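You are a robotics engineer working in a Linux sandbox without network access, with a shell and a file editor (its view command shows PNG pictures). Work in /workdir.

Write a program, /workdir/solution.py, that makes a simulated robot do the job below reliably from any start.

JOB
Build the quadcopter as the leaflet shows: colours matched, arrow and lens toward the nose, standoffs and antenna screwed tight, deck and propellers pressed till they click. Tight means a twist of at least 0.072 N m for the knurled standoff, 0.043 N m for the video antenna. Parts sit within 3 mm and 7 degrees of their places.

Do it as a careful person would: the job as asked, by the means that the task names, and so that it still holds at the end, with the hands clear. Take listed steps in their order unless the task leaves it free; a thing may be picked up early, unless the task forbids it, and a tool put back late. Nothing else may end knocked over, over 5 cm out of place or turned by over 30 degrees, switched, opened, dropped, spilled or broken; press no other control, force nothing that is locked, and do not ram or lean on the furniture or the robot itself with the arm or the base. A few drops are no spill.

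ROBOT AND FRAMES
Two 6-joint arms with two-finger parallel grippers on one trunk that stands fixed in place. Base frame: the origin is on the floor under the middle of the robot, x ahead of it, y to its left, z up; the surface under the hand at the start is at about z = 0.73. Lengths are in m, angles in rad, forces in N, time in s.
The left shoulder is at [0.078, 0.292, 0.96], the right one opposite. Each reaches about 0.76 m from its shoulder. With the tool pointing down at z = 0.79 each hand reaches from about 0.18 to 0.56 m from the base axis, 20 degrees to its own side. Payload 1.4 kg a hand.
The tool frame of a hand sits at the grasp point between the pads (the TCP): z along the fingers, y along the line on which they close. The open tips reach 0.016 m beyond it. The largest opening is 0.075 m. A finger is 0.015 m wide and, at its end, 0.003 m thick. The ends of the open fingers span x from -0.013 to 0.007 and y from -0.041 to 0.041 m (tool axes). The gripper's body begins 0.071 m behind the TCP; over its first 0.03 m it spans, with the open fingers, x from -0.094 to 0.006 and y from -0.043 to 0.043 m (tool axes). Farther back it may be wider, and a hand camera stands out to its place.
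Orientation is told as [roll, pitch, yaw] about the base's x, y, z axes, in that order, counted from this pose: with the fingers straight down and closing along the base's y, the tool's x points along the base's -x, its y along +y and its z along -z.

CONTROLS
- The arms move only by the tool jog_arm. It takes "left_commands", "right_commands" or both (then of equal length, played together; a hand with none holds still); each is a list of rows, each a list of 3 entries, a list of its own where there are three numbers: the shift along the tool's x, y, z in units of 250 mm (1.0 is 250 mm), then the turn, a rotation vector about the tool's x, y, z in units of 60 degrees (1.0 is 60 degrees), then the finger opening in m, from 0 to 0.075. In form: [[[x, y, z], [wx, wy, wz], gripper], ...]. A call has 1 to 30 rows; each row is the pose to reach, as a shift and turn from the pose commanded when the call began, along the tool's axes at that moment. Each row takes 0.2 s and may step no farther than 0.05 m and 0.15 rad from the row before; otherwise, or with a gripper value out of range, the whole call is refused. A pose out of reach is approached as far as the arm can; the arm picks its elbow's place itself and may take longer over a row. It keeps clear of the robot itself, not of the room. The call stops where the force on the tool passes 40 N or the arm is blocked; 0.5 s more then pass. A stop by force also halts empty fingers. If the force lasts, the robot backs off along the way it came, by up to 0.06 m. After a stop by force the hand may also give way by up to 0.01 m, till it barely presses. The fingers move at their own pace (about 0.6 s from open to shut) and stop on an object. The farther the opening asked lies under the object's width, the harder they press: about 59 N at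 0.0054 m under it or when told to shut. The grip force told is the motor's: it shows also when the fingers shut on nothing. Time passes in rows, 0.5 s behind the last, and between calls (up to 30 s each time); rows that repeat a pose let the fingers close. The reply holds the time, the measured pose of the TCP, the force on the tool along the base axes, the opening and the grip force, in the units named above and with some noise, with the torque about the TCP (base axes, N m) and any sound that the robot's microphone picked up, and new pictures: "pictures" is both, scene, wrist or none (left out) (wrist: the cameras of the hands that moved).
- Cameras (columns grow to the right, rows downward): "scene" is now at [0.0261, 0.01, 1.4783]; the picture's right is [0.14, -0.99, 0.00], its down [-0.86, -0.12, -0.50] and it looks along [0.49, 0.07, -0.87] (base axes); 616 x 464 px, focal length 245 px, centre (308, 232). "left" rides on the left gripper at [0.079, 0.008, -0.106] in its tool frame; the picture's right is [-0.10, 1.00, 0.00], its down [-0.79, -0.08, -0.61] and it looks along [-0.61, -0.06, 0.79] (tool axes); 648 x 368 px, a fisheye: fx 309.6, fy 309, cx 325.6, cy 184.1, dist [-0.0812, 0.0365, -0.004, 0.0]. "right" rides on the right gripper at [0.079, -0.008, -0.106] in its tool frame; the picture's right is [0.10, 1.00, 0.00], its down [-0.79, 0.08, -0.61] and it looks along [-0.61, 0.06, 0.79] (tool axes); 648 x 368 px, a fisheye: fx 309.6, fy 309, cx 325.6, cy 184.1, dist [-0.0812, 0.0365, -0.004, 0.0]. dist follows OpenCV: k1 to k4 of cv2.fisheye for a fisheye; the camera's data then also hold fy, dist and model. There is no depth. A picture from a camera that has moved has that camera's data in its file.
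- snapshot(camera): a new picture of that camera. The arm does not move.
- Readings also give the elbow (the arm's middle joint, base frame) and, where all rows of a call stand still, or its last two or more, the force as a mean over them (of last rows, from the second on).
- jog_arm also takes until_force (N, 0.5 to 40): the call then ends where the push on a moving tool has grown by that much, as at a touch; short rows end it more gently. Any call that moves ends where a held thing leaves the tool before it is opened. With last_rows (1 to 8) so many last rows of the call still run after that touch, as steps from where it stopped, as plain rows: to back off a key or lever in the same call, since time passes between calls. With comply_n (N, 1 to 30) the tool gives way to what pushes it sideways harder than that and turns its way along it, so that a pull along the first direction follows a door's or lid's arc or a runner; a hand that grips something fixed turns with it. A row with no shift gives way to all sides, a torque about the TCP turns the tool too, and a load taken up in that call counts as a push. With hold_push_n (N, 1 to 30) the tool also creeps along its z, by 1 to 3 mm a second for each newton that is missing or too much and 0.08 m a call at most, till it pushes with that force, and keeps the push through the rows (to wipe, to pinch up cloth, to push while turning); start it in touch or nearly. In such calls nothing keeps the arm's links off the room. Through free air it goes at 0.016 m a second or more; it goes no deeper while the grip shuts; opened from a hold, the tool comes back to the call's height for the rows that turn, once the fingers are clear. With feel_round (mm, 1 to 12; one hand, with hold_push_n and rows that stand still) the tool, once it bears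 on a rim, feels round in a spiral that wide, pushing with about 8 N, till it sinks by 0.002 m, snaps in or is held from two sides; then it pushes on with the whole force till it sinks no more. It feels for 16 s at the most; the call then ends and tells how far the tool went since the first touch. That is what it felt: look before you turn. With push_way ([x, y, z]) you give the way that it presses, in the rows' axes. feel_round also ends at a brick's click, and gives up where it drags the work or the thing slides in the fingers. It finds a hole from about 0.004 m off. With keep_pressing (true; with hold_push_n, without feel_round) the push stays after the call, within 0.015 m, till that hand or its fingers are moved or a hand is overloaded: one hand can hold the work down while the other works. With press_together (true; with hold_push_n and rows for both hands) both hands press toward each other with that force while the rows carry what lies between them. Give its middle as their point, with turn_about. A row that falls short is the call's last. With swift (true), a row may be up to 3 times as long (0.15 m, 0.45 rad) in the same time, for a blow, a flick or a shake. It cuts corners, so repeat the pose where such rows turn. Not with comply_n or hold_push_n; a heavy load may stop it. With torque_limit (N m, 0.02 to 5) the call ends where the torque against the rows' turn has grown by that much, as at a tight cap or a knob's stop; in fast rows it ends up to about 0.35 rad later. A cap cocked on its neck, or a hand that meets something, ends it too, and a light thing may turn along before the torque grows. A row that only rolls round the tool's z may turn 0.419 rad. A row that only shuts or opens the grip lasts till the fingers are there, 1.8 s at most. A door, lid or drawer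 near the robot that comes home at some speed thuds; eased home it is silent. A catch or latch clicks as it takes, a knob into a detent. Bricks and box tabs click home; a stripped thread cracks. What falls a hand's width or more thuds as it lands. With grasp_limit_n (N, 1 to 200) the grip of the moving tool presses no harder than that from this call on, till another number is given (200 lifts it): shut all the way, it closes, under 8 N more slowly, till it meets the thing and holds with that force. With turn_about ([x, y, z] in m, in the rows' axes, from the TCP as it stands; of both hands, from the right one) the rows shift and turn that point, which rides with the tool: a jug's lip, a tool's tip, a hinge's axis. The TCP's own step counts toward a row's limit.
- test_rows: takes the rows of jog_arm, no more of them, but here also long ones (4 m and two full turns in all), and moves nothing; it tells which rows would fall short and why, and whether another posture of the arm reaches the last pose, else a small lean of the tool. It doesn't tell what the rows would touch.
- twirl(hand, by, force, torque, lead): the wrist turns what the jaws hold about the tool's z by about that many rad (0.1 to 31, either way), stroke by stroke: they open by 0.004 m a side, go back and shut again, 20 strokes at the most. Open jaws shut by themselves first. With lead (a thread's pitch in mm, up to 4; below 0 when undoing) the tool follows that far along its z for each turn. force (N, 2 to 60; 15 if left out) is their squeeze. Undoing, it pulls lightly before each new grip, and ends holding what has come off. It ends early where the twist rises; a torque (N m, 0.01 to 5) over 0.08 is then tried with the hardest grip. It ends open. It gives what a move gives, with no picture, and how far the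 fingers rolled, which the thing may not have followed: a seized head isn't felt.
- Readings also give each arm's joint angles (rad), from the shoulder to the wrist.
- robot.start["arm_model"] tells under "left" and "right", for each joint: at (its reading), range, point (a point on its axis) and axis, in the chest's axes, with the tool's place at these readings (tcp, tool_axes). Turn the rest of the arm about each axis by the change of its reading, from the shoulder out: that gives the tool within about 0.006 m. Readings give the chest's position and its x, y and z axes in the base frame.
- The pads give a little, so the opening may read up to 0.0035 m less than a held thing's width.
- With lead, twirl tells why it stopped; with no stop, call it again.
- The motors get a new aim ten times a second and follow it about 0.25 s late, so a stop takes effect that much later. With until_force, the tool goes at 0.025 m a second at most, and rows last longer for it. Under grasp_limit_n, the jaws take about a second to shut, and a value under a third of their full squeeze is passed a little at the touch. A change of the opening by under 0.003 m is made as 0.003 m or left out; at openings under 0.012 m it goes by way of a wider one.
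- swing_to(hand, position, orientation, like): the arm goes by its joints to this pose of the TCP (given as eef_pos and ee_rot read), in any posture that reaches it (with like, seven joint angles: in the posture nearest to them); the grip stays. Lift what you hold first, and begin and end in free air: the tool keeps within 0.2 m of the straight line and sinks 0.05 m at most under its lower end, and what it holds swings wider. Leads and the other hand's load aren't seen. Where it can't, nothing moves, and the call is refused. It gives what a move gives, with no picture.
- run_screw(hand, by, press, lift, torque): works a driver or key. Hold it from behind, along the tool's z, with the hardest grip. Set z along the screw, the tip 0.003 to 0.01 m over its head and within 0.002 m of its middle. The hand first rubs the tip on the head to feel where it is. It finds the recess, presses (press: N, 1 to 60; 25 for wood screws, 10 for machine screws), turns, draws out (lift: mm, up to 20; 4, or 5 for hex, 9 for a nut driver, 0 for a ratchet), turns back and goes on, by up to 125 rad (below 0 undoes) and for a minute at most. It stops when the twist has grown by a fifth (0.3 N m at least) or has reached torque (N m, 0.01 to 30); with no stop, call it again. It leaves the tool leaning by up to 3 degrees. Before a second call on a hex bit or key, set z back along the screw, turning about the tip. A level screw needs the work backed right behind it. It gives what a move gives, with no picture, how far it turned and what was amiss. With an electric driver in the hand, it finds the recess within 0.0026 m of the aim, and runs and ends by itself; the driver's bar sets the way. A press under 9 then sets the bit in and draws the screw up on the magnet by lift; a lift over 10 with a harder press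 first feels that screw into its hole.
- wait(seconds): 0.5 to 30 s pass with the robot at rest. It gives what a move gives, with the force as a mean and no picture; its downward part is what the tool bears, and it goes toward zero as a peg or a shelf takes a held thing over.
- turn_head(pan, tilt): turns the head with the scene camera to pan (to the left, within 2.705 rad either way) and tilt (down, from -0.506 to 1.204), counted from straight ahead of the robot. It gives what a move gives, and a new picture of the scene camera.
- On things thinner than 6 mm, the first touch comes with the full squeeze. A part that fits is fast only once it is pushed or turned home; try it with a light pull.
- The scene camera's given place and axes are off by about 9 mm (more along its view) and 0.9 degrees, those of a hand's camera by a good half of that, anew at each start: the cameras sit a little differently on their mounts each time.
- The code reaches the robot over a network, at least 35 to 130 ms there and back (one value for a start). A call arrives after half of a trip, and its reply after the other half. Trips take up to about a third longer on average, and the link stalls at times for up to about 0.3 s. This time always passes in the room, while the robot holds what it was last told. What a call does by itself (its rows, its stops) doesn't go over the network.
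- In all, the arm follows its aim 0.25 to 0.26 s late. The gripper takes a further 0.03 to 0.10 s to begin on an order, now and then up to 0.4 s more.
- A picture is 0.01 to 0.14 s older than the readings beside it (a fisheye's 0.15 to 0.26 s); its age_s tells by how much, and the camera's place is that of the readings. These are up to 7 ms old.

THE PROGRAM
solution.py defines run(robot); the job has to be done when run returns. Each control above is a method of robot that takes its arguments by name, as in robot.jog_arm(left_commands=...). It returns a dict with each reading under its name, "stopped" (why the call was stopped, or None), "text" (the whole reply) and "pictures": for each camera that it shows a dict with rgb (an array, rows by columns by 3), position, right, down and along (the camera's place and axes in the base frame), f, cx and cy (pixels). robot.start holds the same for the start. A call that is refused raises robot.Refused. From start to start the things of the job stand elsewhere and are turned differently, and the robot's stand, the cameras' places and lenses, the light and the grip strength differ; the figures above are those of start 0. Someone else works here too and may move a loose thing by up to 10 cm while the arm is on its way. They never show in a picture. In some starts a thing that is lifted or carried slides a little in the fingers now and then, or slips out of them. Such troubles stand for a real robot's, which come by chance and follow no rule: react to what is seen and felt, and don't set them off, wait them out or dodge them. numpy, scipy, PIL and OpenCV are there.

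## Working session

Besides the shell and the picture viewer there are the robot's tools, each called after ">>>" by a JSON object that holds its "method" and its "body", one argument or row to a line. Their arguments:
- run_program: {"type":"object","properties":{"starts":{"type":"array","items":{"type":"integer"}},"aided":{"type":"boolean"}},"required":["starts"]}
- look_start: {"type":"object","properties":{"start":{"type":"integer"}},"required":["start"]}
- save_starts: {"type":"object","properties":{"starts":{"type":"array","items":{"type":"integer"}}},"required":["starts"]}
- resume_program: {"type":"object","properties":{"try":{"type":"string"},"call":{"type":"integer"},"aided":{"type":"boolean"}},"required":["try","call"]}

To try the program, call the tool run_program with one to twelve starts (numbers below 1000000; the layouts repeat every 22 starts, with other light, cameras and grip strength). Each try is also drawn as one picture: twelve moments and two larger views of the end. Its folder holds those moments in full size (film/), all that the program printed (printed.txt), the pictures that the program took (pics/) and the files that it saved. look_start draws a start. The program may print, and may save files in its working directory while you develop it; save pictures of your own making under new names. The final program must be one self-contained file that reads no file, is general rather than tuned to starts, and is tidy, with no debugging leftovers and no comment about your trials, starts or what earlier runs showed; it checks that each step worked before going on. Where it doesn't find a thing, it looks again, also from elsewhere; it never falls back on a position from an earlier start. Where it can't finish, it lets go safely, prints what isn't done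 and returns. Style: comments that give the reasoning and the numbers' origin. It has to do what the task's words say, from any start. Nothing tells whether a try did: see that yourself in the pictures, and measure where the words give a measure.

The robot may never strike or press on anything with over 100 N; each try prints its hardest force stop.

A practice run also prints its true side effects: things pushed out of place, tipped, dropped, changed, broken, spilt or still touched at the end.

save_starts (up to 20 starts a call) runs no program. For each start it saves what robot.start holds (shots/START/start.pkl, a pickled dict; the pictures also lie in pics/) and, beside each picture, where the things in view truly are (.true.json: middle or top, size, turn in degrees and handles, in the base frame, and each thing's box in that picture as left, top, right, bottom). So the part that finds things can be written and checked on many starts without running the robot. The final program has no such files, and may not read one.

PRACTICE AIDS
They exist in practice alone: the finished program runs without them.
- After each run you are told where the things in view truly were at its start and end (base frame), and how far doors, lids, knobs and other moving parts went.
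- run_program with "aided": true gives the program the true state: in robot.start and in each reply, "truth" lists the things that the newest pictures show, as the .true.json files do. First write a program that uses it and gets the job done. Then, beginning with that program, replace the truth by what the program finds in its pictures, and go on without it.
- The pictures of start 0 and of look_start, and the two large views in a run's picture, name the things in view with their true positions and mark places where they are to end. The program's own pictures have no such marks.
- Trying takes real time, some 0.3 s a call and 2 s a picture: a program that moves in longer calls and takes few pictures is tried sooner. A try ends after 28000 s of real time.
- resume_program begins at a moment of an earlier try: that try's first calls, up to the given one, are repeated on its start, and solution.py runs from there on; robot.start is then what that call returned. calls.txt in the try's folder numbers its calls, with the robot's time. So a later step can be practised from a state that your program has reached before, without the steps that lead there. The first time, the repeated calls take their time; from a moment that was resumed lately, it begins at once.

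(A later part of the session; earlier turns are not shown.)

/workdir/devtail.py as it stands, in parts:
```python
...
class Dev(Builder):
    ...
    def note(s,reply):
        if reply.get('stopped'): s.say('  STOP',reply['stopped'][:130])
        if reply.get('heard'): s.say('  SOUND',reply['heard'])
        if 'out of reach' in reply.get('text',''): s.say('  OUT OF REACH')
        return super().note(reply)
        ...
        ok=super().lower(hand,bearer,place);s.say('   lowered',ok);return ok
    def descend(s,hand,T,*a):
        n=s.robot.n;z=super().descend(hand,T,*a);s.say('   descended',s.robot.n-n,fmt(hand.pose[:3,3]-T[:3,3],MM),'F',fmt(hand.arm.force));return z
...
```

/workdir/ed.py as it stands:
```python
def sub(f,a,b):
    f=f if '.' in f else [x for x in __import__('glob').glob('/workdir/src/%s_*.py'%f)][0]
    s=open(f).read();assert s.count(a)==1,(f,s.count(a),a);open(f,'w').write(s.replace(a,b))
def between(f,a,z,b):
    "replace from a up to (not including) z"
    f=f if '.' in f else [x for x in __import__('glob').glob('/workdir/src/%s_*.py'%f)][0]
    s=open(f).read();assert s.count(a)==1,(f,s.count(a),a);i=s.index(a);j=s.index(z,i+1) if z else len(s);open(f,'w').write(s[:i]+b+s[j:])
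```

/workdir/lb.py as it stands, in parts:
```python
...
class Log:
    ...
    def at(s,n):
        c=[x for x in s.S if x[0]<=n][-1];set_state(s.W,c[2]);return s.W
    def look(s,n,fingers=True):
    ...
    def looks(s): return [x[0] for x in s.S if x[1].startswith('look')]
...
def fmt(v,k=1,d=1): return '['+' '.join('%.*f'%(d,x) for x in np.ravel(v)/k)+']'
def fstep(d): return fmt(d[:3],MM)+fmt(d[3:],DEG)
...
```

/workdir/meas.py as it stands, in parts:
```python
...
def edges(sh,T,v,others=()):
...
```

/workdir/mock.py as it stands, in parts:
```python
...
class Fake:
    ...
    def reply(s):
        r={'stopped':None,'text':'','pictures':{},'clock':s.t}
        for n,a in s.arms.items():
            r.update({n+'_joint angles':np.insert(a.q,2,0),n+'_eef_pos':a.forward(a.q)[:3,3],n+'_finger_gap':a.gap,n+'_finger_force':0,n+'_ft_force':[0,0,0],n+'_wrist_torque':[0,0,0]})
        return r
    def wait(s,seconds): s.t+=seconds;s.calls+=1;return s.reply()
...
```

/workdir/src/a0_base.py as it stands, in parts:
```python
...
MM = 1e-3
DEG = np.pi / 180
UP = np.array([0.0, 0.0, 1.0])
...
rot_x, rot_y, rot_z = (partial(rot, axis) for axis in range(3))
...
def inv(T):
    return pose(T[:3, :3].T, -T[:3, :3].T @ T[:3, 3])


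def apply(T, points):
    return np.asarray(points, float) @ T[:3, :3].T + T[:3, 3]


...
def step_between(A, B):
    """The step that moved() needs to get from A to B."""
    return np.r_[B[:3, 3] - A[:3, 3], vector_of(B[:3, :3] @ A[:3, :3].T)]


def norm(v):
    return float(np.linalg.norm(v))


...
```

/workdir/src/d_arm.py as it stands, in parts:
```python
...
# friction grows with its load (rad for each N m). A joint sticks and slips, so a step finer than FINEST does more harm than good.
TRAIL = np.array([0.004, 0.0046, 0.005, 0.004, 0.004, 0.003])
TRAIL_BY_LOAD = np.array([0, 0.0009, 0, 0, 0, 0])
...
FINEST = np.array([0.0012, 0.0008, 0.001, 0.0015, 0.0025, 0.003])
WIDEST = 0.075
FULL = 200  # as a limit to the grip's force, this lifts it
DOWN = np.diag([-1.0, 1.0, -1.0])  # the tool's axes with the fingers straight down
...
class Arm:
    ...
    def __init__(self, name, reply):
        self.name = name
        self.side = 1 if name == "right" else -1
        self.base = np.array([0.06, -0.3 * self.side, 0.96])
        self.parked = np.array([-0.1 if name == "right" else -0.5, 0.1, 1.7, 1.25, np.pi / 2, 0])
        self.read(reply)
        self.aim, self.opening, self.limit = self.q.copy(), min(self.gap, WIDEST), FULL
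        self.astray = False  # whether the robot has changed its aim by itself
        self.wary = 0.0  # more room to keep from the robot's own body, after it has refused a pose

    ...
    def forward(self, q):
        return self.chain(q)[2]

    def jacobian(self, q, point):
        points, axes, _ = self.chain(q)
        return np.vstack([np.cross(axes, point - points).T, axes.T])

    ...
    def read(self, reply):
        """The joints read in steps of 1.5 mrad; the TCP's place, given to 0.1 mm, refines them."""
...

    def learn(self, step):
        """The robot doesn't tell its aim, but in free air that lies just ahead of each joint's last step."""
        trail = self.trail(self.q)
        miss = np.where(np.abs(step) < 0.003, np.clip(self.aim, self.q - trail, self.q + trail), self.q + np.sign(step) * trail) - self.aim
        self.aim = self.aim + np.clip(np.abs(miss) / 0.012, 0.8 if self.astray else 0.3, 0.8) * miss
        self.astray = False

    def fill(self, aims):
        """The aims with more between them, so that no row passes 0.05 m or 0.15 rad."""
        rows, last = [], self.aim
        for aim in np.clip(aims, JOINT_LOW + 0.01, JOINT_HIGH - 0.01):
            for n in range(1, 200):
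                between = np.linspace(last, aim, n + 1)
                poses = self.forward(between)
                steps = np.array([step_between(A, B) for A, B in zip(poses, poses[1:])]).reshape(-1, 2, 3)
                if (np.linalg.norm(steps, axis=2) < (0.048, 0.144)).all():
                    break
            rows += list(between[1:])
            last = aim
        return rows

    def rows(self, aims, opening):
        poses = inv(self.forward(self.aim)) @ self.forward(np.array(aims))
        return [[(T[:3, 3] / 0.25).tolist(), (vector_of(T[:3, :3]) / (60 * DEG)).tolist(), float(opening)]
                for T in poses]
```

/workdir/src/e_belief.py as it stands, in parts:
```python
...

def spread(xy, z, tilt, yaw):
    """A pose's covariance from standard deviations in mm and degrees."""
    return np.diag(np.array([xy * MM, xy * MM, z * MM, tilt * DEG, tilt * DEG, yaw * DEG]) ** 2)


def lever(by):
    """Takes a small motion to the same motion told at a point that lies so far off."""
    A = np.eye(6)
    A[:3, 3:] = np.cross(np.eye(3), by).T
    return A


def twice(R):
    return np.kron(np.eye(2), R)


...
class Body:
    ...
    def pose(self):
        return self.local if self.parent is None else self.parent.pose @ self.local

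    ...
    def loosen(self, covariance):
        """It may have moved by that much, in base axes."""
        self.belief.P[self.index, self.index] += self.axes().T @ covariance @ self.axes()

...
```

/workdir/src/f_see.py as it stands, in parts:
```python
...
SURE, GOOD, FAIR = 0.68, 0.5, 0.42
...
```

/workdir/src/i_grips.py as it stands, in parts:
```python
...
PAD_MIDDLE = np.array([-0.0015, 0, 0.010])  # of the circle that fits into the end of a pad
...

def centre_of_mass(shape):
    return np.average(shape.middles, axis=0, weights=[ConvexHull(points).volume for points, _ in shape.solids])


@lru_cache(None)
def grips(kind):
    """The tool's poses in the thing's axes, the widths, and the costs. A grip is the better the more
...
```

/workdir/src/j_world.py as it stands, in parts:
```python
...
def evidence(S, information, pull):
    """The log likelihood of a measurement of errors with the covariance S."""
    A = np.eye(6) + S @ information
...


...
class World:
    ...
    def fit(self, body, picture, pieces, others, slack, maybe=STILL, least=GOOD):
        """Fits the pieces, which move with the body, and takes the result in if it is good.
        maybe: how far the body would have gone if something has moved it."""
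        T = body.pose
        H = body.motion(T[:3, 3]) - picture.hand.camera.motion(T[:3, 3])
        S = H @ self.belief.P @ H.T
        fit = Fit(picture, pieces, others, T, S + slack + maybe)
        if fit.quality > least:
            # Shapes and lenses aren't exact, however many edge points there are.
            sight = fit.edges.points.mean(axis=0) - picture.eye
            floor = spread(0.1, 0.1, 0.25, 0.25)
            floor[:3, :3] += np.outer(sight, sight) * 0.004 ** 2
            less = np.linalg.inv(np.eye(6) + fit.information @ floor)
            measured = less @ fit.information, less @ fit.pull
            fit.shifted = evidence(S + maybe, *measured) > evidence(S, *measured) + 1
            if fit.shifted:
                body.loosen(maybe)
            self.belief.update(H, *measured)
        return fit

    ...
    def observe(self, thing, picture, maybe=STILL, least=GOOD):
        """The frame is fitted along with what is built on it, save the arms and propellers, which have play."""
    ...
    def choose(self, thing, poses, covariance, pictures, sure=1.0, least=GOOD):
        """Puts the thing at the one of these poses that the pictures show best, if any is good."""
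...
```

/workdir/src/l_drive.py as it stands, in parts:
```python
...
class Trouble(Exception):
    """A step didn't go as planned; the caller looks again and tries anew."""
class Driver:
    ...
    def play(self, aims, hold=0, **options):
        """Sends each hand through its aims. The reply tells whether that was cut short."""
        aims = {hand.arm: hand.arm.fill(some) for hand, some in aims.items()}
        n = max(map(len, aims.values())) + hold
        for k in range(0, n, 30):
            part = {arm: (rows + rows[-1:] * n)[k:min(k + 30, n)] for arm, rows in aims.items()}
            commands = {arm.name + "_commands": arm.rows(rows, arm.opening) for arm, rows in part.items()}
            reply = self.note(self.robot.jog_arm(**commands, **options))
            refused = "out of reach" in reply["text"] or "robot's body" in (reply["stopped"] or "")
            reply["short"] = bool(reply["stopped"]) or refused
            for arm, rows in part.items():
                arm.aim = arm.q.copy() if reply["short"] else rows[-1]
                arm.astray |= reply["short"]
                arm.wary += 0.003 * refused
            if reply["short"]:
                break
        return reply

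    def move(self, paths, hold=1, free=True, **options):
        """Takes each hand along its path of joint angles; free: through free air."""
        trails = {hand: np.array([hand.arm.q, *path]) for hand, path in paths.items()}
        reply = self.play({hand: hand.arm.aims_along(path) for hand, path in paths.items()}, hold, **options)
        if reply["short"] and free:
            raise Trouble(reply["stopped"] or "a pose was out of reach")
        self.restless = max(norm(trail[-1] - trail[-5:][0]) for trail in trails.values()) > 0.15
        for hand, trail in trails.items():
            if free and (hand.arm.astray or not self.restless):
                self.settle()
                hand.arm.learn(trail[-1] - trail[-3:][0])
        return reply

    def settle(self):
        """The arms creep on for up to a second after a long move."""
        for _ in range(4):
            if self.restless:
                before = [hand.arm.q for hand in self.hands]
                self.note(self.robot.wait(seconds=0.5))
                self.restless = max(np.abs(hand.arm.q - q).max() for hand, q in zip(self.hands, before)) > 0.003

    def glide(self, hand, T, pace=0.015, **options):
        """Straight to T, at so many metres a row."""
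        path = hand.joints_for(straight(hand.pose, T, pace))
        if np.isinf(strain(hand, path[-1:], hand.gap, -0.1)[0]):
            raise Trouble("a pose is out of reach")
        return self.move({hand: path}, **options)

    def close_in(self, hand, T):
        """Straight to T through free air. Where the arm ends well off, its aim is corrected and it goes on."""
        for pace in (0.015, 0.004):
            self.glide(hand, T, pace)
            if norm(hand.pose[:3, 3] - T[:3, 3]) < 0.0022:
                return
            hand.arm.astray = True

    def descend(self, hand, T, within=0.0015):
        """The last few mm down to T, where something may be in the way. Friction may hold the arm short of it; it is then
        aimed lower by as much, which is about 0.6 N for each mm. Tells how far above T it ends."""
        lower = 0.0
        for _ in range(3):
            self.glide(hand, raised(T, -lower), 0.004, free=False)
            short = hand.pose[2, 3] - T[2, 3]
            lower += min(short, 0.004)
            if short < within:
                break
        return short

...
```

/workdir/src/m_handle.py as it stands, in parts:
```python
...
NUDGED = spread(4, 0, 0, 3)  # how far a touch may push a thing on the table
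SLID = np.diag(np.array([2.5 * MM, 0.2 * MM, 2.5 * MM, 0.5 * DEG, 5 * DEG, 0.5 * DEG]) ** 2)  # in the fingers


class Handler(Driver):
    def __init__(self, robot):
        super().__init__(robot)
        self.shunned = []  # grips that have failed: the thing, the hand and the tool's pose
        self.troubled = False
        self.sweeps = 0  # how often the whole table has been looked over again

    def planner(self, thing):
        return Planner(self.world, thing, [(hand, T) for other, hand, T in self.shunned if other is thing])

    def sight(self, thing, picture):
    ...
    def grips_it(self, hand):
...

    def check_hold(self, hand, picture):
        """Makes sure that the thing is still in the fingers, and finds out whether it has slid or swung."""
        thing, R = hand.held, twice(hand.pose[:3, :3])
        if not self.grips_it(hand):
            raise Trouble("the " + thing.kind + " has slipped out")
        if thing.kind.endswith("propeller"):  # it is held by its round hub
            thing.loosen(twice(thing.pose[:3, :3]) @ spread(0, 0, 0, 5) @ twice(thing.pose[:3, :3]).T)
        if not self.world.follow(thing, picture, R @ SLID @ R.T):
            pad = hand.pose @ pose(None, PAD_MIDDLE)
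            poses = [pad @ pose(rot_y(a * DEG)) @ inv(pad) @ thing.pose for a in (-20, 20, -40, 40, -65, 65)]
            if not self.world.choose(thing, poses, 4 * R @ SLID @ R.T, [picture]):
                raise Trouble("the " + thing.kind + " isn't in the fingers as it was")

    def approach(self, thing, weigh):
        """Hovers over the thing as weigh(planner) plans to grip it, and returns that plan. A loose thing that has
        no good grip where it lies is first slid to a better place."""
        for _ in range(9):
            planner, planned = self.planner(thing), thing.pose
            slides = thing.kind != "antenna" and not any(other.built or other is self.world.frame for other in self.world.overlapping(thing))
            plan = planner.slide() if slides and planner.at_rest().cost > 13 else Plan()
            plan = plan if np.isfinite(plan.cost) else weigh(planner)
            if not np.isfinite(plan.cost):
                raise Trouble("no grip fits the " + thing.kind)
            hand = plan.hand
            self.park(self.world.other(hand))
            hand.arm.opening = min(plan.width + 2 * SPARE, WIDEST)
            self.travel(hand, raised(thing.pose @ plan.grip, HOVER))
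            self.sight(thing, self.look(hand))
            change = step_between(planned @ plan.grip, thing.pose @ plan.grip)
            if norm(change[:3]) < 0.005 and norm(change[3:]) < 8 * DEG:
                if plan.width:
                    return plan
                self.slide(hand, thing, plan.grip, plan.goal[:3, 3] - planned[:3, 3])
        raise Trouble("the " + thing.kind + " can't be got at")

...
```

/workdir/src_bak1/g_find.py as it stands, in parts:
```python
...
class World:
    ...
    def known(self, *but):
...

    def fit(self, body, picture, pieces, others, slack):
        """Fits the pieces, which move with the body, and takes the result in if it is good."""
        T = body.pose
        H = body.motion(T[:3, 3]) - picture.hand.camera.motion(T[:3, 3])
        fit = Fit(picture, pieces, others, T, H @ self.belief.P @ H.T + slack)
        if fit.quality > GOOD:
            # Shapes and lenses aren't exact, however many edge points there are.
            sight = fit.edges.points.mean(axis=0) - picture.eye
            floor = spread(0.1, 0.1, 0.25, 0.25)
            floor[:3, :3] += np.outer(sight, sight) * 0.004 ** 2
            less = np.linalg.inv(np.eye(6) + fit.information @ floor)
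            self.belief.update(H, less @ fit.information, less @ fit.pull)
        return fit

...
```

```bash
cd /workdir && cat > e1.py <<'E'
from ed import *
# --- the aim
sub('d','TRAIL = np.array([0.004, 0.0046, 0.005, 0.004, 0.004, 0.003])','TRAIL = np.array([0.0028, 0.0056, 0.006, 0.0044, 0.0055, 0.005])')
sub('d','''        self.astray = False  # whether the robot has changed its aim by itself
''','''        self.doubt, self.step = LOST, np.zeros(6)  # the aim's covariance, and the joints' last step if it was a free one
''')
sub('d','''WIDEST = 0.075
''','''# The robot doesn't tell its aim. That drifts a little with each move, and after a stop it is only roughly known.
DRIFT, LOST = spread(0.3, 0.3, 0.03, 0.03), spread(4, 4, 0.5, 0.5)
WIDEST = 0.075
''')
between('d','    def learn(self, step):','    def fill(self, aims):','''    def learn(self):
        """In free air the aim lies just ahead of each joint's last step, give or take 2.5 mrad and 0.6 mm."""
        trail, moved_on = self.trail(self.q), np.abs(self.step) > 0.003
        miss = np.where(moved_on, self.q + np.sign(self.step) * trail, np.clip(self.aim, self.q - 1.5 * trail, self.q + 1.5 * trail)) - self.aim
        G = np.linalg.inv(self.jacobian(self.q, self.forward(self.q)[:3, 3]))
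        H = G * (miss != 0)[:, None]
        gain = self.doubt @ H.T @ np.linalg.inv(H @ (self.doubt + spread(0.6, 0.6, 0, 0)) @ H.T + np.eye(6) * 0.0025 ** 2)
        self.aim, self.doubt, self.step = self.aim + G @ gain @ miss, self.doubt - gain @ H @ self.doubt, np.zeros(6)

''')
between('e','def spread(xy, z, tilt, yaw):','def lever(by):','')
sub('a0','def norm(v):','''def spread(xy, z, tilt, yaw):
    """A pose's covariance from standard deviations in mm and degrees."""
    return np.diag(np.array([xy * MM, xy * MM, z * MM, tilt * DEG, tilt * DEG, yaw * DEG]) ** 2)


def norm(v):''')
sub('l','''                arm.aim = arm.q.copy() if reply["short"] else rows[-1]
                arm.astray |= reply["short"]
''','''                arm.doubt = LOST if reply["short"] else arm.doubt + DRIFT * min(0.05 + norm(rows[-1] - arm.aim), 1.5)
                arm.aim, arm.step = arm.q.copy() if reply["short"] else rows[-1], np.zeros(6)
''')
between('l','''        for hand, trail in trails.items():
            if free and''','    def glide(','''        for hand, trail in trails.items():
            hand.arm.step = (trail[-1] - trail[-3:][0]) * free
        if free and (not self.restless or any(hand.arm.doubt is LOST for hand in paths)):
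            self.settle()
        return reply

    def settle(self):
        """The arms creep on for up to a second after a long move."""
        for _ in range(4):
            if self.restless:
                before = [hand.arm.q for hand in self.hands]
                self.note(self.robot.wait(seconds=0.5))
                self.restless = max(np.abs(hand.arm.q - q).max() for hand, q in zip(self.hands, before)) > 0.003
        for hand in self.hands:
            if hand.arm.step.any():
                hand.arm.learn()

''')
between('l','    def close_in(','    def descend(','''    def close_in(self, hand, T):
        """Straight to T through free air. Where the arm ends well off to a side, it goes on once more."""
        self.glide(hand, T)
        if norm((hand.pose - T)[:3, 3] * (1, 1, 0.5)) > 0.0022:
            self.glide(hand, T, 0.004)

''')
sub('l','''            if short < within:
''','''            if not within < short < 0.008:
''')
sub('l','''aimed lower by as much, which is about 0.6 N for each mm. Tells how far above T it ends."""''','''aimed lower by as much, which is about 0.6 N for each mm. More than 8 mm isn't friction. Tells how far above T it ends."""''')
# --- small things tell less of their depth and tilt
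between('j','''            # Shapes and lenses aren't exact''','            less = np.linalg.inv','''            # Shapes and lenses aren't exact, however many edge points there are. The outline's size
            # is only true to half a pixel, which for a small thing leaves its distance and its tilt open.
            sight, off = fit.edges.points.mean(axis=0) - picture.eye, 0.5 / norm(fit.edges.uv.std(axis=0))
            floor = spread(0.1, 0.1, *[max(0.25, 0.7 * off / DEG)] * 2)
            floor[:3, :3] += np.outer(sight, sight) * max(0.004, off) ** 2
            middle = lever(T[:3, 3] - fit.edges.points.mean(axis=0))
            floor = middle @ floor @ middle.T
''')
sub('j','evidence(S, *measured) + 1','evidence(S, *measured) + 1.5')
E
./py e1.py && grep -n "astray" src/*.py; sed -n 45,131p src/g_find.py; cat dev.py | head -30
```

```text
class Chart:
    def __init__(self, pictures, low=(0.08, -0.72), high=(1.04, 0.72)):
        self.x, self.y = np.meshgrid(*[np.arange(a, b, CELL, dtype=np.float32) for a, b in zip(low, high)], indexing="ij")
        self.views, self.sights, self.layers = [], {}, {}
        self.inside = np.ones(self.x.shape)
        for picture in pictures:
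            picture.recall()
            self.views.append((picture, picture.back.astype(np.float32), picture.free()))

    def blend(self, image_of, level=0, unseen=0.0):
        """A value for each cell at that level, from an image of each picture. Near views count most."""
        if level not in self.sights:
            points = np.dstack([self.x, self.y, np.full_like(self.x, TABLE + LEVELS[level])])
            self.sights[level] = []
            for picture, back, free in self.views:
                P = cv2.transform(points, back[:3])
                uv = picture.lens.project(P).astype(np.float32)
                weight = picture.lens.shows(uv) * sample(free, uv, cv2.INTER_NEAREST) * (0.16 / (P * P).sum(axis=2)) ** 3
                self.sights[level].append((picture, uv, weight))
        total = sum(weight * sample(image_of(picture), uv) for picture, uv, weight in self.sights[level])
        return (total + 0.025 * unseen) / (sum(weight for _, _, weight in self.sights[level]) + 0.025)

    def layer(self, paint, level):
        """How surely each cell has that paint at that level."""
        if (paint, level) not in self.layers:
            self.layers[paint, level] = self.blend(lambda picture: picture.likeness(paint), level, 0.2)
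        return self.layers[paint, level]

    def taken(self, things, paint=None):
        """The cells that these things cover, or only their parts that look like that paint. The leaflet shows all paints."""
        mask = np.zeros(self.x.shape, np.uint8)
        for thing in things:
            for hull, own in zip(thing.shape.hulls, thing.shape.paint):
                if paint is None or ALIKE[paint, own] or thing.kind == "leaflet":
                    cells = (apply(thing.pose, hull)[:, 1::-1] - (self.y[0, 0], self.x[0, 0])) / CELL
                    cv2.fillConvexPoly(mask, cv2.convexHull(np.rint(cells).astype(np.int32)), 1)
        return (cv2.dilate(mask, np.ones((3, 3), np.uint8)) > 0) | (self.inside < -0.012)

    def bound(self, table):
        """How far each cell is from the table's rim, or from where no hand reaches."""
        half = SHAPES["table"].high
        self.inside = np.minimum.reduce([self.x - table[0] + half[0], 0.83 - self.x, half[1] - np.abs(self.y - table[1])])

    def places(self, kind, shape, R, known, count):
        """The best few (score, pose) for that kind, lying so turned, that the known things don't account for."""
        rest, rivals = resting(shape, R), [thing for thing in known if thing.kind not in FLAT or kind in FLAT]
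        groups, taken = pattern(shape, rest), self.taken(known)
        main = max(groups[1:], key=lambda group: group[3])[0]
        pad = int(shape.radius / CELL) + 6
        stacks, possible = [], np.pad(np.ones(taken.shape, bool), pad)
        for paint, points, levels, _ in groups:
            used, levels[:] = np.unique(levels, return_inverse=True)
            if paint:
                stack = np.where(self.taken(rivals, paint), 0.2, [self.layer(paint, level) for level in used])
            else:
                stack = [np.where(self.taken(rivals, main), 0.6, np.minimum(np.where(taken, 0.6, self.layer(0, 0)), 1.1 - self.layer(main, 0)))]
            stacks.append(np.pad(np.array(stack, np.float32), ((0, 0), (pad, pad), (pad, pad))))
            reach = 2 * int(np.linalg.norm(points, axis=1).min() / CELL) + 5
            possible &= cv2.dilate(stacks[-1].max(axis=0), np.ones((reach, reach), np.uint8)) > 0.4
        cells = np.flatnonzero(possible)
        period = 2 * np.pi / (SYMMETRY.get(kind, 1) if R[2, 2] > 0.9 else 1)
        yaws = np.arange(0, period, min(0.005 / shape.radius, 0.2))
        scores = np.zeros((len(yaws), len(cells)), np.float32)
        for (_, points, levels, weight), stack in zip(groups, stacks):
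            for score, yaw in zip(scores, yaws):
                offsets = np.rint(points @ rot_z(yaw)[:2, :2].T / CELL).astype(int) @ (stack.shape[2], 1) + levels * stack[0].size
                score += weight * np.log(sum(stack.take(cells + offset) for offset in offsets) / len(offsets) + 0.05)
        scores = np.exp(scores / sum(group[3] for group in groups)) - 0.05
        at = np.c_[np.unravel_index(cells, possible.shape)] * CELL + (self.x[0, 0], self.y[0, 0]) - pad * CELL
        best, found = scores.max(axis=0) - 4 * np.maximum(0.025 - np.pad(self.inside, pad, "edge").flat[cells], 0), []
        while len(found) < count and len(cells) and best.max() > 0.3:
            i = best.argmax()
            found.append((best[i], pose(rot_z(yaws[scores[:, i].argmax()]), (*at[i], TABLE)) @ rest))
            apart = np.linalg.norm(at - at[i], axis=1)
            best = np.where(apart < 0.008 + shape.radius / 4, 0, best - 0.04 * (apart < 0.1))
        return found

    def table(self):
        """The middle of the table's top. Its sides are where its colour is inside but not outside; toward the
        robot the floor may be as bright as the table, but it is bluer."""
        across = self.layer(0, 0)[(self.x[:, 0] > 0.32) & (self.x[:, 0] < 0.7)].mean(axis=0)
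        side = np.r_[np.full(6, -1.0), np.ones(6), np.zeros(int(SHAPES["table"].high[1] / CELL) - 6)]
        y = self.y[0, np.convolve(across - 0.5, np.r_[side, side[::-1]], "same").argmax()]
        hue = np.median(self.blend(lambda picture: picture.hue[..., 1])[:, np.abs(self.y[0] - y) < 0.38], axis=1)
        near = self.x[(hue < -0.022) & (self.x[:, 0] < 0.34), 0].max(initial=0.14)
        return np.array([near + SHAPES["table"].high[0], y, TABLE])

import glob,json,time,pickle,sys
SRC=sorted(glob.glob('/workdir/src/*.py'))
for _f in SRC: exec(compile(open(_f).read(),_f,'exec'))
from rd import calls
np.set_printoptions(precision=2,suppress=True,linewidth=190)
SC=np.repeat([MM,DEG],3)
NAMES={'quadcopter frame':'frame','red motor arm':'red arm','blue motor arm':'blue arm','arm clamp plate':'clamp plate','green power board':'power board','radio receiver':'receiver','small flight battery':'battery','knurled standoff':'standoff'}
def truth(s):
    seen={}
    for c in ('scene','left','right'):
        for t in json.load(open(f'shots/{s%22}/pics/000_{c}.true.json'))['things']: seen[(t['name'],tuple(t['centre']))]=t
    out=[]
    for t in seen.values():
        k=NAMES.get(t['name'],t['name']);R=rot_z(t['yaw']*DEG)
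        if k.endswith(' arm'): R=R@rot_y(-t['tilt']*DEG)
        if k=='standoff': R=None
        if R is not None: out.append((k,pose(R,t['centre'])@pose(None,-SHAPES[k].middle),t['tilt'] not in(0,8)))
    return out
def mont(ims,cols,name='v/a.png',size=None):
    if size: ims=[cv2.resize(np.ascontiguousarray(i),(size,size),interpolation=cv2.INTER_AREA) for i in ims]
    ims=list(ims)
    while len(ims)%cols: ims.append(np.zeros_like(ims[0]))
    cv2.imwrite(name,np.vstack([np.hstack(ims[k:k+cols]) for k in range(0,len(ims),cols)]))
def overlay(pic,uv,text='',sc=4,size=260,half=None):
    c=((uv.min(0)+uv.max(0))/2).astype(int);h=min(290,half or int((uv.max(0)-uv.min(0)).max()/2+10))
    im=np.pad(pic.rgb[:,:,::-1],((300,300),(300,300),(0,0)))[c[1]-h+300:c[1]+h+300,c[0]-h+300:c[0]+h+300];sc=size*2/(2*h)
    im=cv2.resize((255*(im/255.)**.7).astype(np.uint8),(size*2,size*2),interpolation=cv2.INTER_CUBIC)
    for p in (uv-c+h+.5)*sc-.5: cv2.circle(im,(int(round(p[0]*16)),int(round(p[1]*16))),26,(0,255,0),-1,cv2.LINE_AA,4)
    im=np.ascontiguousarray(cv2.resize(im,(size,size),interpolation=cv2.INTER_AREA)[::-1,::-1]);cv2.putText(im,text,(3,14),0,.45,(0,255,255),1);return im
```

```bash
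cd /workdir && cat > e1.py <<'E'
from ed import *
between('m','SLID = np.diag','\n\nclass Handler','')
between('m','    def check_hold(','    def approach(','''    def slip(self, hand):
        """How a thing may slide between the pads: mostly downward, and turning the more the farther its weight hangs out."""
        thing, across, pad = hand.held, hand.pose[:3, 1], apply(hand.pose, PAD_MIDDLE)
        down, out = UP - across * across[2], norm((apply(thing.pose, centre_of_mass(thing.shape)) - pad)[:2])
        slides = np.outer(down, down) * 0.003 ** 2 + (np.eye(3) - np.outer(across, across)) * 0.001 ** 2
        turns = np.outer(across, across) * (min(2 + 0.4 * out / MM, 8) * DEG) ** 2
        A = lever(thing.pose[:3, 3] - pad)
        return A @ (block_diag(slides, turns) + spread(0.2, 0.2, 0.5, 0.5)) @ A.T

    def check_hold(self, hand, picture):
        """Makes sure that the thing is still in the fingers, and finds out whether it has slid or swung. It is often
        too dark there to be seen well, so it counts as unmoved unless another pose fits clearly better."""
        thing, world = hand.held, self.world
        if not self.grips_it(hand):
            raise Trouble("the " + thing.kind + " has slipped out")
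        if thing.kind.endswith("propeller"):  # it is held by its round hub
            thing.loosen(twice(thing.pose[:3, :3]) @ spread(0, 0, 0, 5) @ twice(thing.pose[:3, :3]).T)
        slip, pad = self.slip(hand), hand.pose @ pose(None, PAD_MIDDLE)
        quality = world.observe(thing, picture, slip, FAIR).quality
        if quality < GOOD:
            poses = [pad @ pose(rot_y(a * DEG)) @ inv(pad) @ thing.pose for a in (0, -20, 20, -40, 40, -65, 65)]
            if not world.choose(thing, poses, 4 * slip, [picture], 1.0, max(quality + 0.18, GOOD)) and quality < 0.2:
                raise Trouble("the " + thing.kind + " isn't in the fingers as it was")

''')
sub('i','''def centre_of_mass(shape):''','''@lru_cache(None)
def centre_of_mass(shape):''')
E
./py e1.py; cat > t7.py <<'E'
exec(open('lb.py').read())
for run in sys.argv[1:]:
    L=Log(run);out=[];qs=[]
    for n in L.looks():
        W=L.at(n)
        if not any(h.held for h in W.hands): continue
        W,h,p=L.look(n)
        if not h.held: continue
        H=Handler.__new__(Handler);H.world=W;H.hands=W.hands;t=h.held;m=pose(None,t.shape.middle);T=t.local@m;fits=[]
        f0=World.fit
        def fit(*a): f=f0(W,*a);fits.append(f);return f
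        W.fit=fit
        try: H.check_hold(h,p);txt=''
        except Trouble as e: txt=str(e)
        del W.fit
        d=step_between(T,t.local@m);q=fits[0].quality if fits else 0;qs.append(q)
        if txt or q<.5 or norm(d[:3])>.0015 or abs(d[4])>3*DEG or fits[0].shifted: out.append('%d %s q%.2f/%.2f%s %s %s'%(n,t.kind[:3]+t.kind.split()[-1][0],q,max([f.quality for f in fits[1:]]+[0]),'S'*bool(fits and fits[0].shifted),fstep(d),txt))
    print(run,len(qs),fmt(np.percentile(qs,[10,50,90]),1,2));print('\n'.join(out))
E
./py t7.py 016_20 016_69 016_70
```

```text
016_20 40 [0.46 0.70 0.79]
84 fraf q0.77/0.00 [-1.5 0.0 -0.5][0.1 0.1 0.1] 
221 stas q0.49/0.55 [0.2 0.7 0.1][1.1 0.0 -1.5] 
341 stas q0.43/0.46 [0.3 1.2 0.0][1.5 -0.2 -2.1] 
456 stas q0.43/0.46 [0.9 1.1 0.5][1.4 -0.1 -2.0] 
459 stas q0.45/0.48 [0.9 1.9 0.5][2.6 -0.2 -3.5] 
584 stas q0.46/0.47 [0.7 -0.4 0.4][-0.6 0.1 0.9] 
779 nosc q0.39/0.43 [0.0 0.0 0.0][0.0 0.0 0.0] 
834 decd q0.69/0.00 [-1.6 0.1 -0.2][-0.5 0.1 -0.6] 
016_69 50 [0.40 0.68 0.79]
80 reda q0.69/0.00 [-1.2 0.2 -0.9][0.7 0.5 -0.4] 
101 reda q0.77/0.00S [-1.5 -1.3 -1.1][1.6 -0.7 -2.7] 
112 reda q0.84/0.00S [-1.0 -0.6 -1.0][-0.4 2.4 -0.9] 
122 reda q0.82/0.00S [-0.6 -0.5 0.2][-0.4 0.8 -0.6] 
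132 reda q0.80/0.00S [-0.6 -0.5 0.1][-0.5 0.9 -0.5] 
260 stas q0.30/0.33 [0.0 0.0 0.0][0.0 0.0 0.0] 
263 stas q0.31/0.35 [0.0 0.0 0.0][0.0 0.0 0.0] 
325 stas q0.41/0.44 [0.0 0.0 0.0][0.0 0.0 0.0] 
458 stas q0.35/0.41 [0.0 0.0 0.0][0.0 0.0 0.0] 
462 stas q0.32/0.34 [0.0 0.0 0.0][0.0 0.0 0.0] 
579 stas q0.27/0.30 [0.0 0.0 0.0][0.0 0.0 0.0] 
777 stas q0.50/0.00S [0.1 -0.1 -2.8][0.5 4.6 0.0] 
785 stas q0.59/0.00S [0.5 -0.0 0.4][0.4 -2.6 0.6] 
953 nosc q0.84/0.00 [-1.8 0.1 -0.3][0.5 -0.9 0.3] 
016_70 38 [0.51 0.66 0.81]
80 reda q0.80/0.00 [-1.1 0.0 -1.0][-0.1 0.2 0.4] 
123 blua q0.63/0.00S [-0.4 0.1 -0.6][0.1 1.2 0.1] 
307 stas q0.38/0.36 [0.0 0.0 0.0][0.0 0.0 0.0] 
310 stas q0.38/0.38 [0.0 0.0 0.0][0.0 0.0 0.0] 
446 stas q0.87/0.00 [-1.4 -0.2 -1.1][0.7 -0.0 -0.3] 
648 nosc q0.41/0.45 [0.0 0.0 0.0][0.0 0.0 0.0] 
652 nosc q0.66/0.00 [-1.8 0.5 -0.0][-0.4 -0.9 -1.2] 
848 redp q0.66/0.00 [-1.4 -0.1 -0.9][-1.0 0.4 0.2] 
893 blup q0.80/0.00 [-1.7 0.2 -0.3][1.4 0.5 0.3] 
935 blup q0.39/0.39 [0.0 0.0 0.0][0.0 0.0 0.0] 
```

```bash
cd /workdir && cat > e1.py <<'E'
from ed import *
sub('m','''slip, FAIR).quality
        if quality < GOOD:''','''slip, GOOD + 0.05).quality
        if quality < GOOD + 0.05:''')
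sub('m','max(quality + 0.18, GOOD))','max(quality + 0.18, GOOD + 0.05))')
E
./py e1.py; cat > e1.py <<'E'
exec(open('lb.py').read())
for run in ('016_20','016_69','016_70'):
    L=Log(run);out={'left':[],'right':[]}
    picks=[x[0] for x in L.S if x[1].startswith('picked')];lk=L.looks()
    for n0 in picks:
        n=min([x for x in lk if x>n0]+[9999])
        if n==9999: continue
        W,h,p=L.look(n)
        if not h.held: continue
        t=h.held;pad=apply(inv(t.local),PAD_MIDDLE);m=pose(None,pad);T=t.local@m
        if W.observe(t,p).quality>.6: out[h.name].append(step_between(T,t.local@m))
    for k,v in out.items():
        if v: print(run,k,len(v),fstep(np.mean(v,0)),fstep(np.std(v,0)))
E
./py e1.py
```

```text
016_20 left 19 [-0.0 0.1 -0.1][0.0 0.1 0.0] [0.8 0.1 0.3][0.6 0.5 0.4]
016_20 right 7 [-0.1 -0.1 -0.1][-0.1 0.3 0.2] [0.4 0.1 0.2][0.4 0.3 0.4]
016_69 left 11 [-0.1 -0.1 -0.2][0.1 -0.1 -0.2] [0.6 0.2 0.3][0.7 0.5 0.8]
016_69 right 7 [-0.0 0.0 -0.0][0.2 -0.2 0.3] [0.9 0.2 0.2][0.6 0.4 0.6]
016_70 left 17 [-0.4 0.0 -0.1][0.0 0.2 0.3] [0.7 0.1 0.5][0.6 0.5 0.9]
016_70 right 6 [-0.4 -0.1 -0.5][-0.1 -0.1 -0.2] [0.5 0.1 0.5][0.5 0.5 0.2]
```

```bash
cd /workdir && grep -v "  fit \| look " runs/016_start21/log.txt | cut -c1-150 | head -48; grep "fit fingers" runs/016_start21/log.txt | head -12
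```

```text
0 0 STEP set_up cpu 2
34 27 found 
34 27 STEP red arm cpu 38
34 27  plan blue arm [319 148 748] right lean 28 cost 10.9 to None [712 -401 714] pad [129.1 4.2 30.3] w 27
41 73    descended 1 [1.2 -1.1 0.3] F [-0.1 0.5 1.0]
42 74  gripped, gap 26.5 of 27.4
49 86    descended 1 [-0.1 1.1 1.6] F [-4.7 -0.1 0.9]
54 90  plan frame [490 74 745] left lean 8 cost 2.6 to 0 [410 110 730] pad [-0.0 -8.0 17.3] w 64
60 105    descended 1 [-2.2 0.2 -1.8] F [-0.7 0.1 0.3]
62 108 TROUBLE the fingers missed the frame
62 108 STEP red arm cpu 48
63 109  plan frame [489 74 745] left lean 0 cost 3.1 to 0 [410 110 730] pad [-0.0 -54.0 21.7] w 33
67 119    descended 1 [1.0 0.6 0.4] F [-1.8 0.7 0.3]
69 121 TROUBLE the fingers missed the frame
69 121 STEP red arm cpu 53
70 122  plan frame [487 73 746] left lean 23 cost 4.4 to 0 [410 110 730] pad [0.0 0.0 17.3] w 64
74 133    descended 1 [-1.3 0.0 0.7] F [1.1 -0.3 0.0]
76 135 TROUBLE the fingers missed the frame
76 135 STEP red arm cpu 58
77 136  plan frame [483 74 745] left lean 23 cost 4.4 to 0 [410 110 730] pad [-0.0 -51.0 23.8] w 33
82 147    descended 2 [-0.3 0.1 -0.8] F [1.4 -0.3 0.6]
83 148  gripped, gap 32.4 of 33.0
89 157    descended 1 [-0.0 0.4 1.9] F [-0.7 0.5 2.8]
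94 161  plan red arm [513 173 748] left lean 7 cost 3.3 to 1 [409 109 730] pad [65.9 0.0 20.6] w 16
100 173    descended 1 [-0.5 -0.3 -0.2] F [0.5 0.3 0.2]
102 175 TROUBLE the fingers missed the red arm
102 175 STEP red arm cpu 66
103 176  plan red arm [512 174 748] left lean 22 cost 5.1 to 1 [410 109 730] pad [65.9 0.0 20.6] w 16
105 181  plan red arm [506 166 748] left lean 22 cost 5.1 to 1 [410 109 730] pad [65.9 0.0 20.6] w 16
110 188    descended 2 [3.3 -1.1 1.1] F [0.4 -1.1 0.5]
112 190 TROUBLE the fingers missed the red arm
112 190 STEP blue arm cpu 70
113 192  plan blue arm [632 202 748] left lean 33 cost 7.4 to 1 [410 109 730] pad [126.0 -3.0 30.3] w 27
115 196  plan blue arm [626 206 748] left lean 34 cost 7.6 to 1 [410 109 730] pad [127.3 0.0 33.6] w 27
120 204    descended 1 [2.6 -1.9 0.5] F [-2.4 1.0 1.1]
121 205  gripped, gap 26.1 of 27.4
125 213    off seat [-8.3 -6.9 40.4][-1.1 -2.6 -1.2]
128 217    at [3.2 -1.4 14.4] lead 16.5 F [-2.0 -0.1 0.8]
129 218    at [4.4 -4.1 10.9] lead 16.5 F [0.9 -0.6 0.0]
130 220   STOP stopped in row 3 (left hand): the held thing left the tool; the commanded pose is now the measured one
130 220    at [1.4 -1.8 6.9] lead 16.5 F [-0.3 0.9 0.2]
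131 221    at [2.1 -2.1 -4.3] lead 16.5 F [-0.1 1.1 1.4]
131 221    lowered True
135 224    frame at [417.1 114.7 729.9] -129.9
135 224 TROUBLE the blue arm isn't where it was
135 224 STEP blue arm cpu 74
136 226  look_at [342 106 749]
142 246    sits False [-19.5 38.1 -3.5][-90.0 -30.5 9.8]
39 70     fit fingers q0.64 n181  [0.0 0.0 0.0][0.0 -0.0 -0.0]
46 82     fit fingers q0.65 n169  [0.0 0.0 0.0][-0.0 0.0 -0.0]
54 90     fit fingers q0.69 n181  [0.0 0.0 0.0][0.0 0.0 0.0]
58 102     fit fingers q0.55 n178  [0.0 0.0 0.0][-0.0 -0.0 0.0]
65 116     fit fingers q0.53 n182  [0.0 0.0 0.0][-0.0 -0.0 0.0]
72 130     fit fingers q0.45 n178  [0.0 0.0 0.0][0.0 0.0 0.0]
79 143     fit fingers q0.41 n182  [0.0 0.0 0.0][0.0 0.0 0.0]
86 153     fit fingers q0.49 n168  [0.0 0.0 0.0][0.0 0.0 0.0]
94 161     fit fingers q0.48 n182  [0.0 0.0 0.0][0.0 0.0 0.0]
97 169     fit fingers q0.36 n188  [0.0 0.0 0.0][0.0 0.0 0.0]
105 181     fit fingers q0.23 n188  [0.0 0.0 0.0][0.0 0.0 0.0]
107 185     fit fingers q0.23 n188  [0.0 0.0 0.0][0.0 0.0 0.0]
```

```bash
cd /workdir && wc -l src/*.py
```

```text
   102 src/a0_base.py
    31 src/aa_paint.py
   100 src/b_solid.py
   136 src/c_parts.py
   156 src/d_arm.py
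   179 src/e_belief.py
   270 src/f_see.py
   153 src/g_find.py
   127 src/h_ground.py
   101 src/i_grips.py
   297 src/j_world.py
   265 src/k_plan.py
   207 src/l_drive.py
   244 src/m_handle.py
   311 src/n_build.py
  2679 total
```

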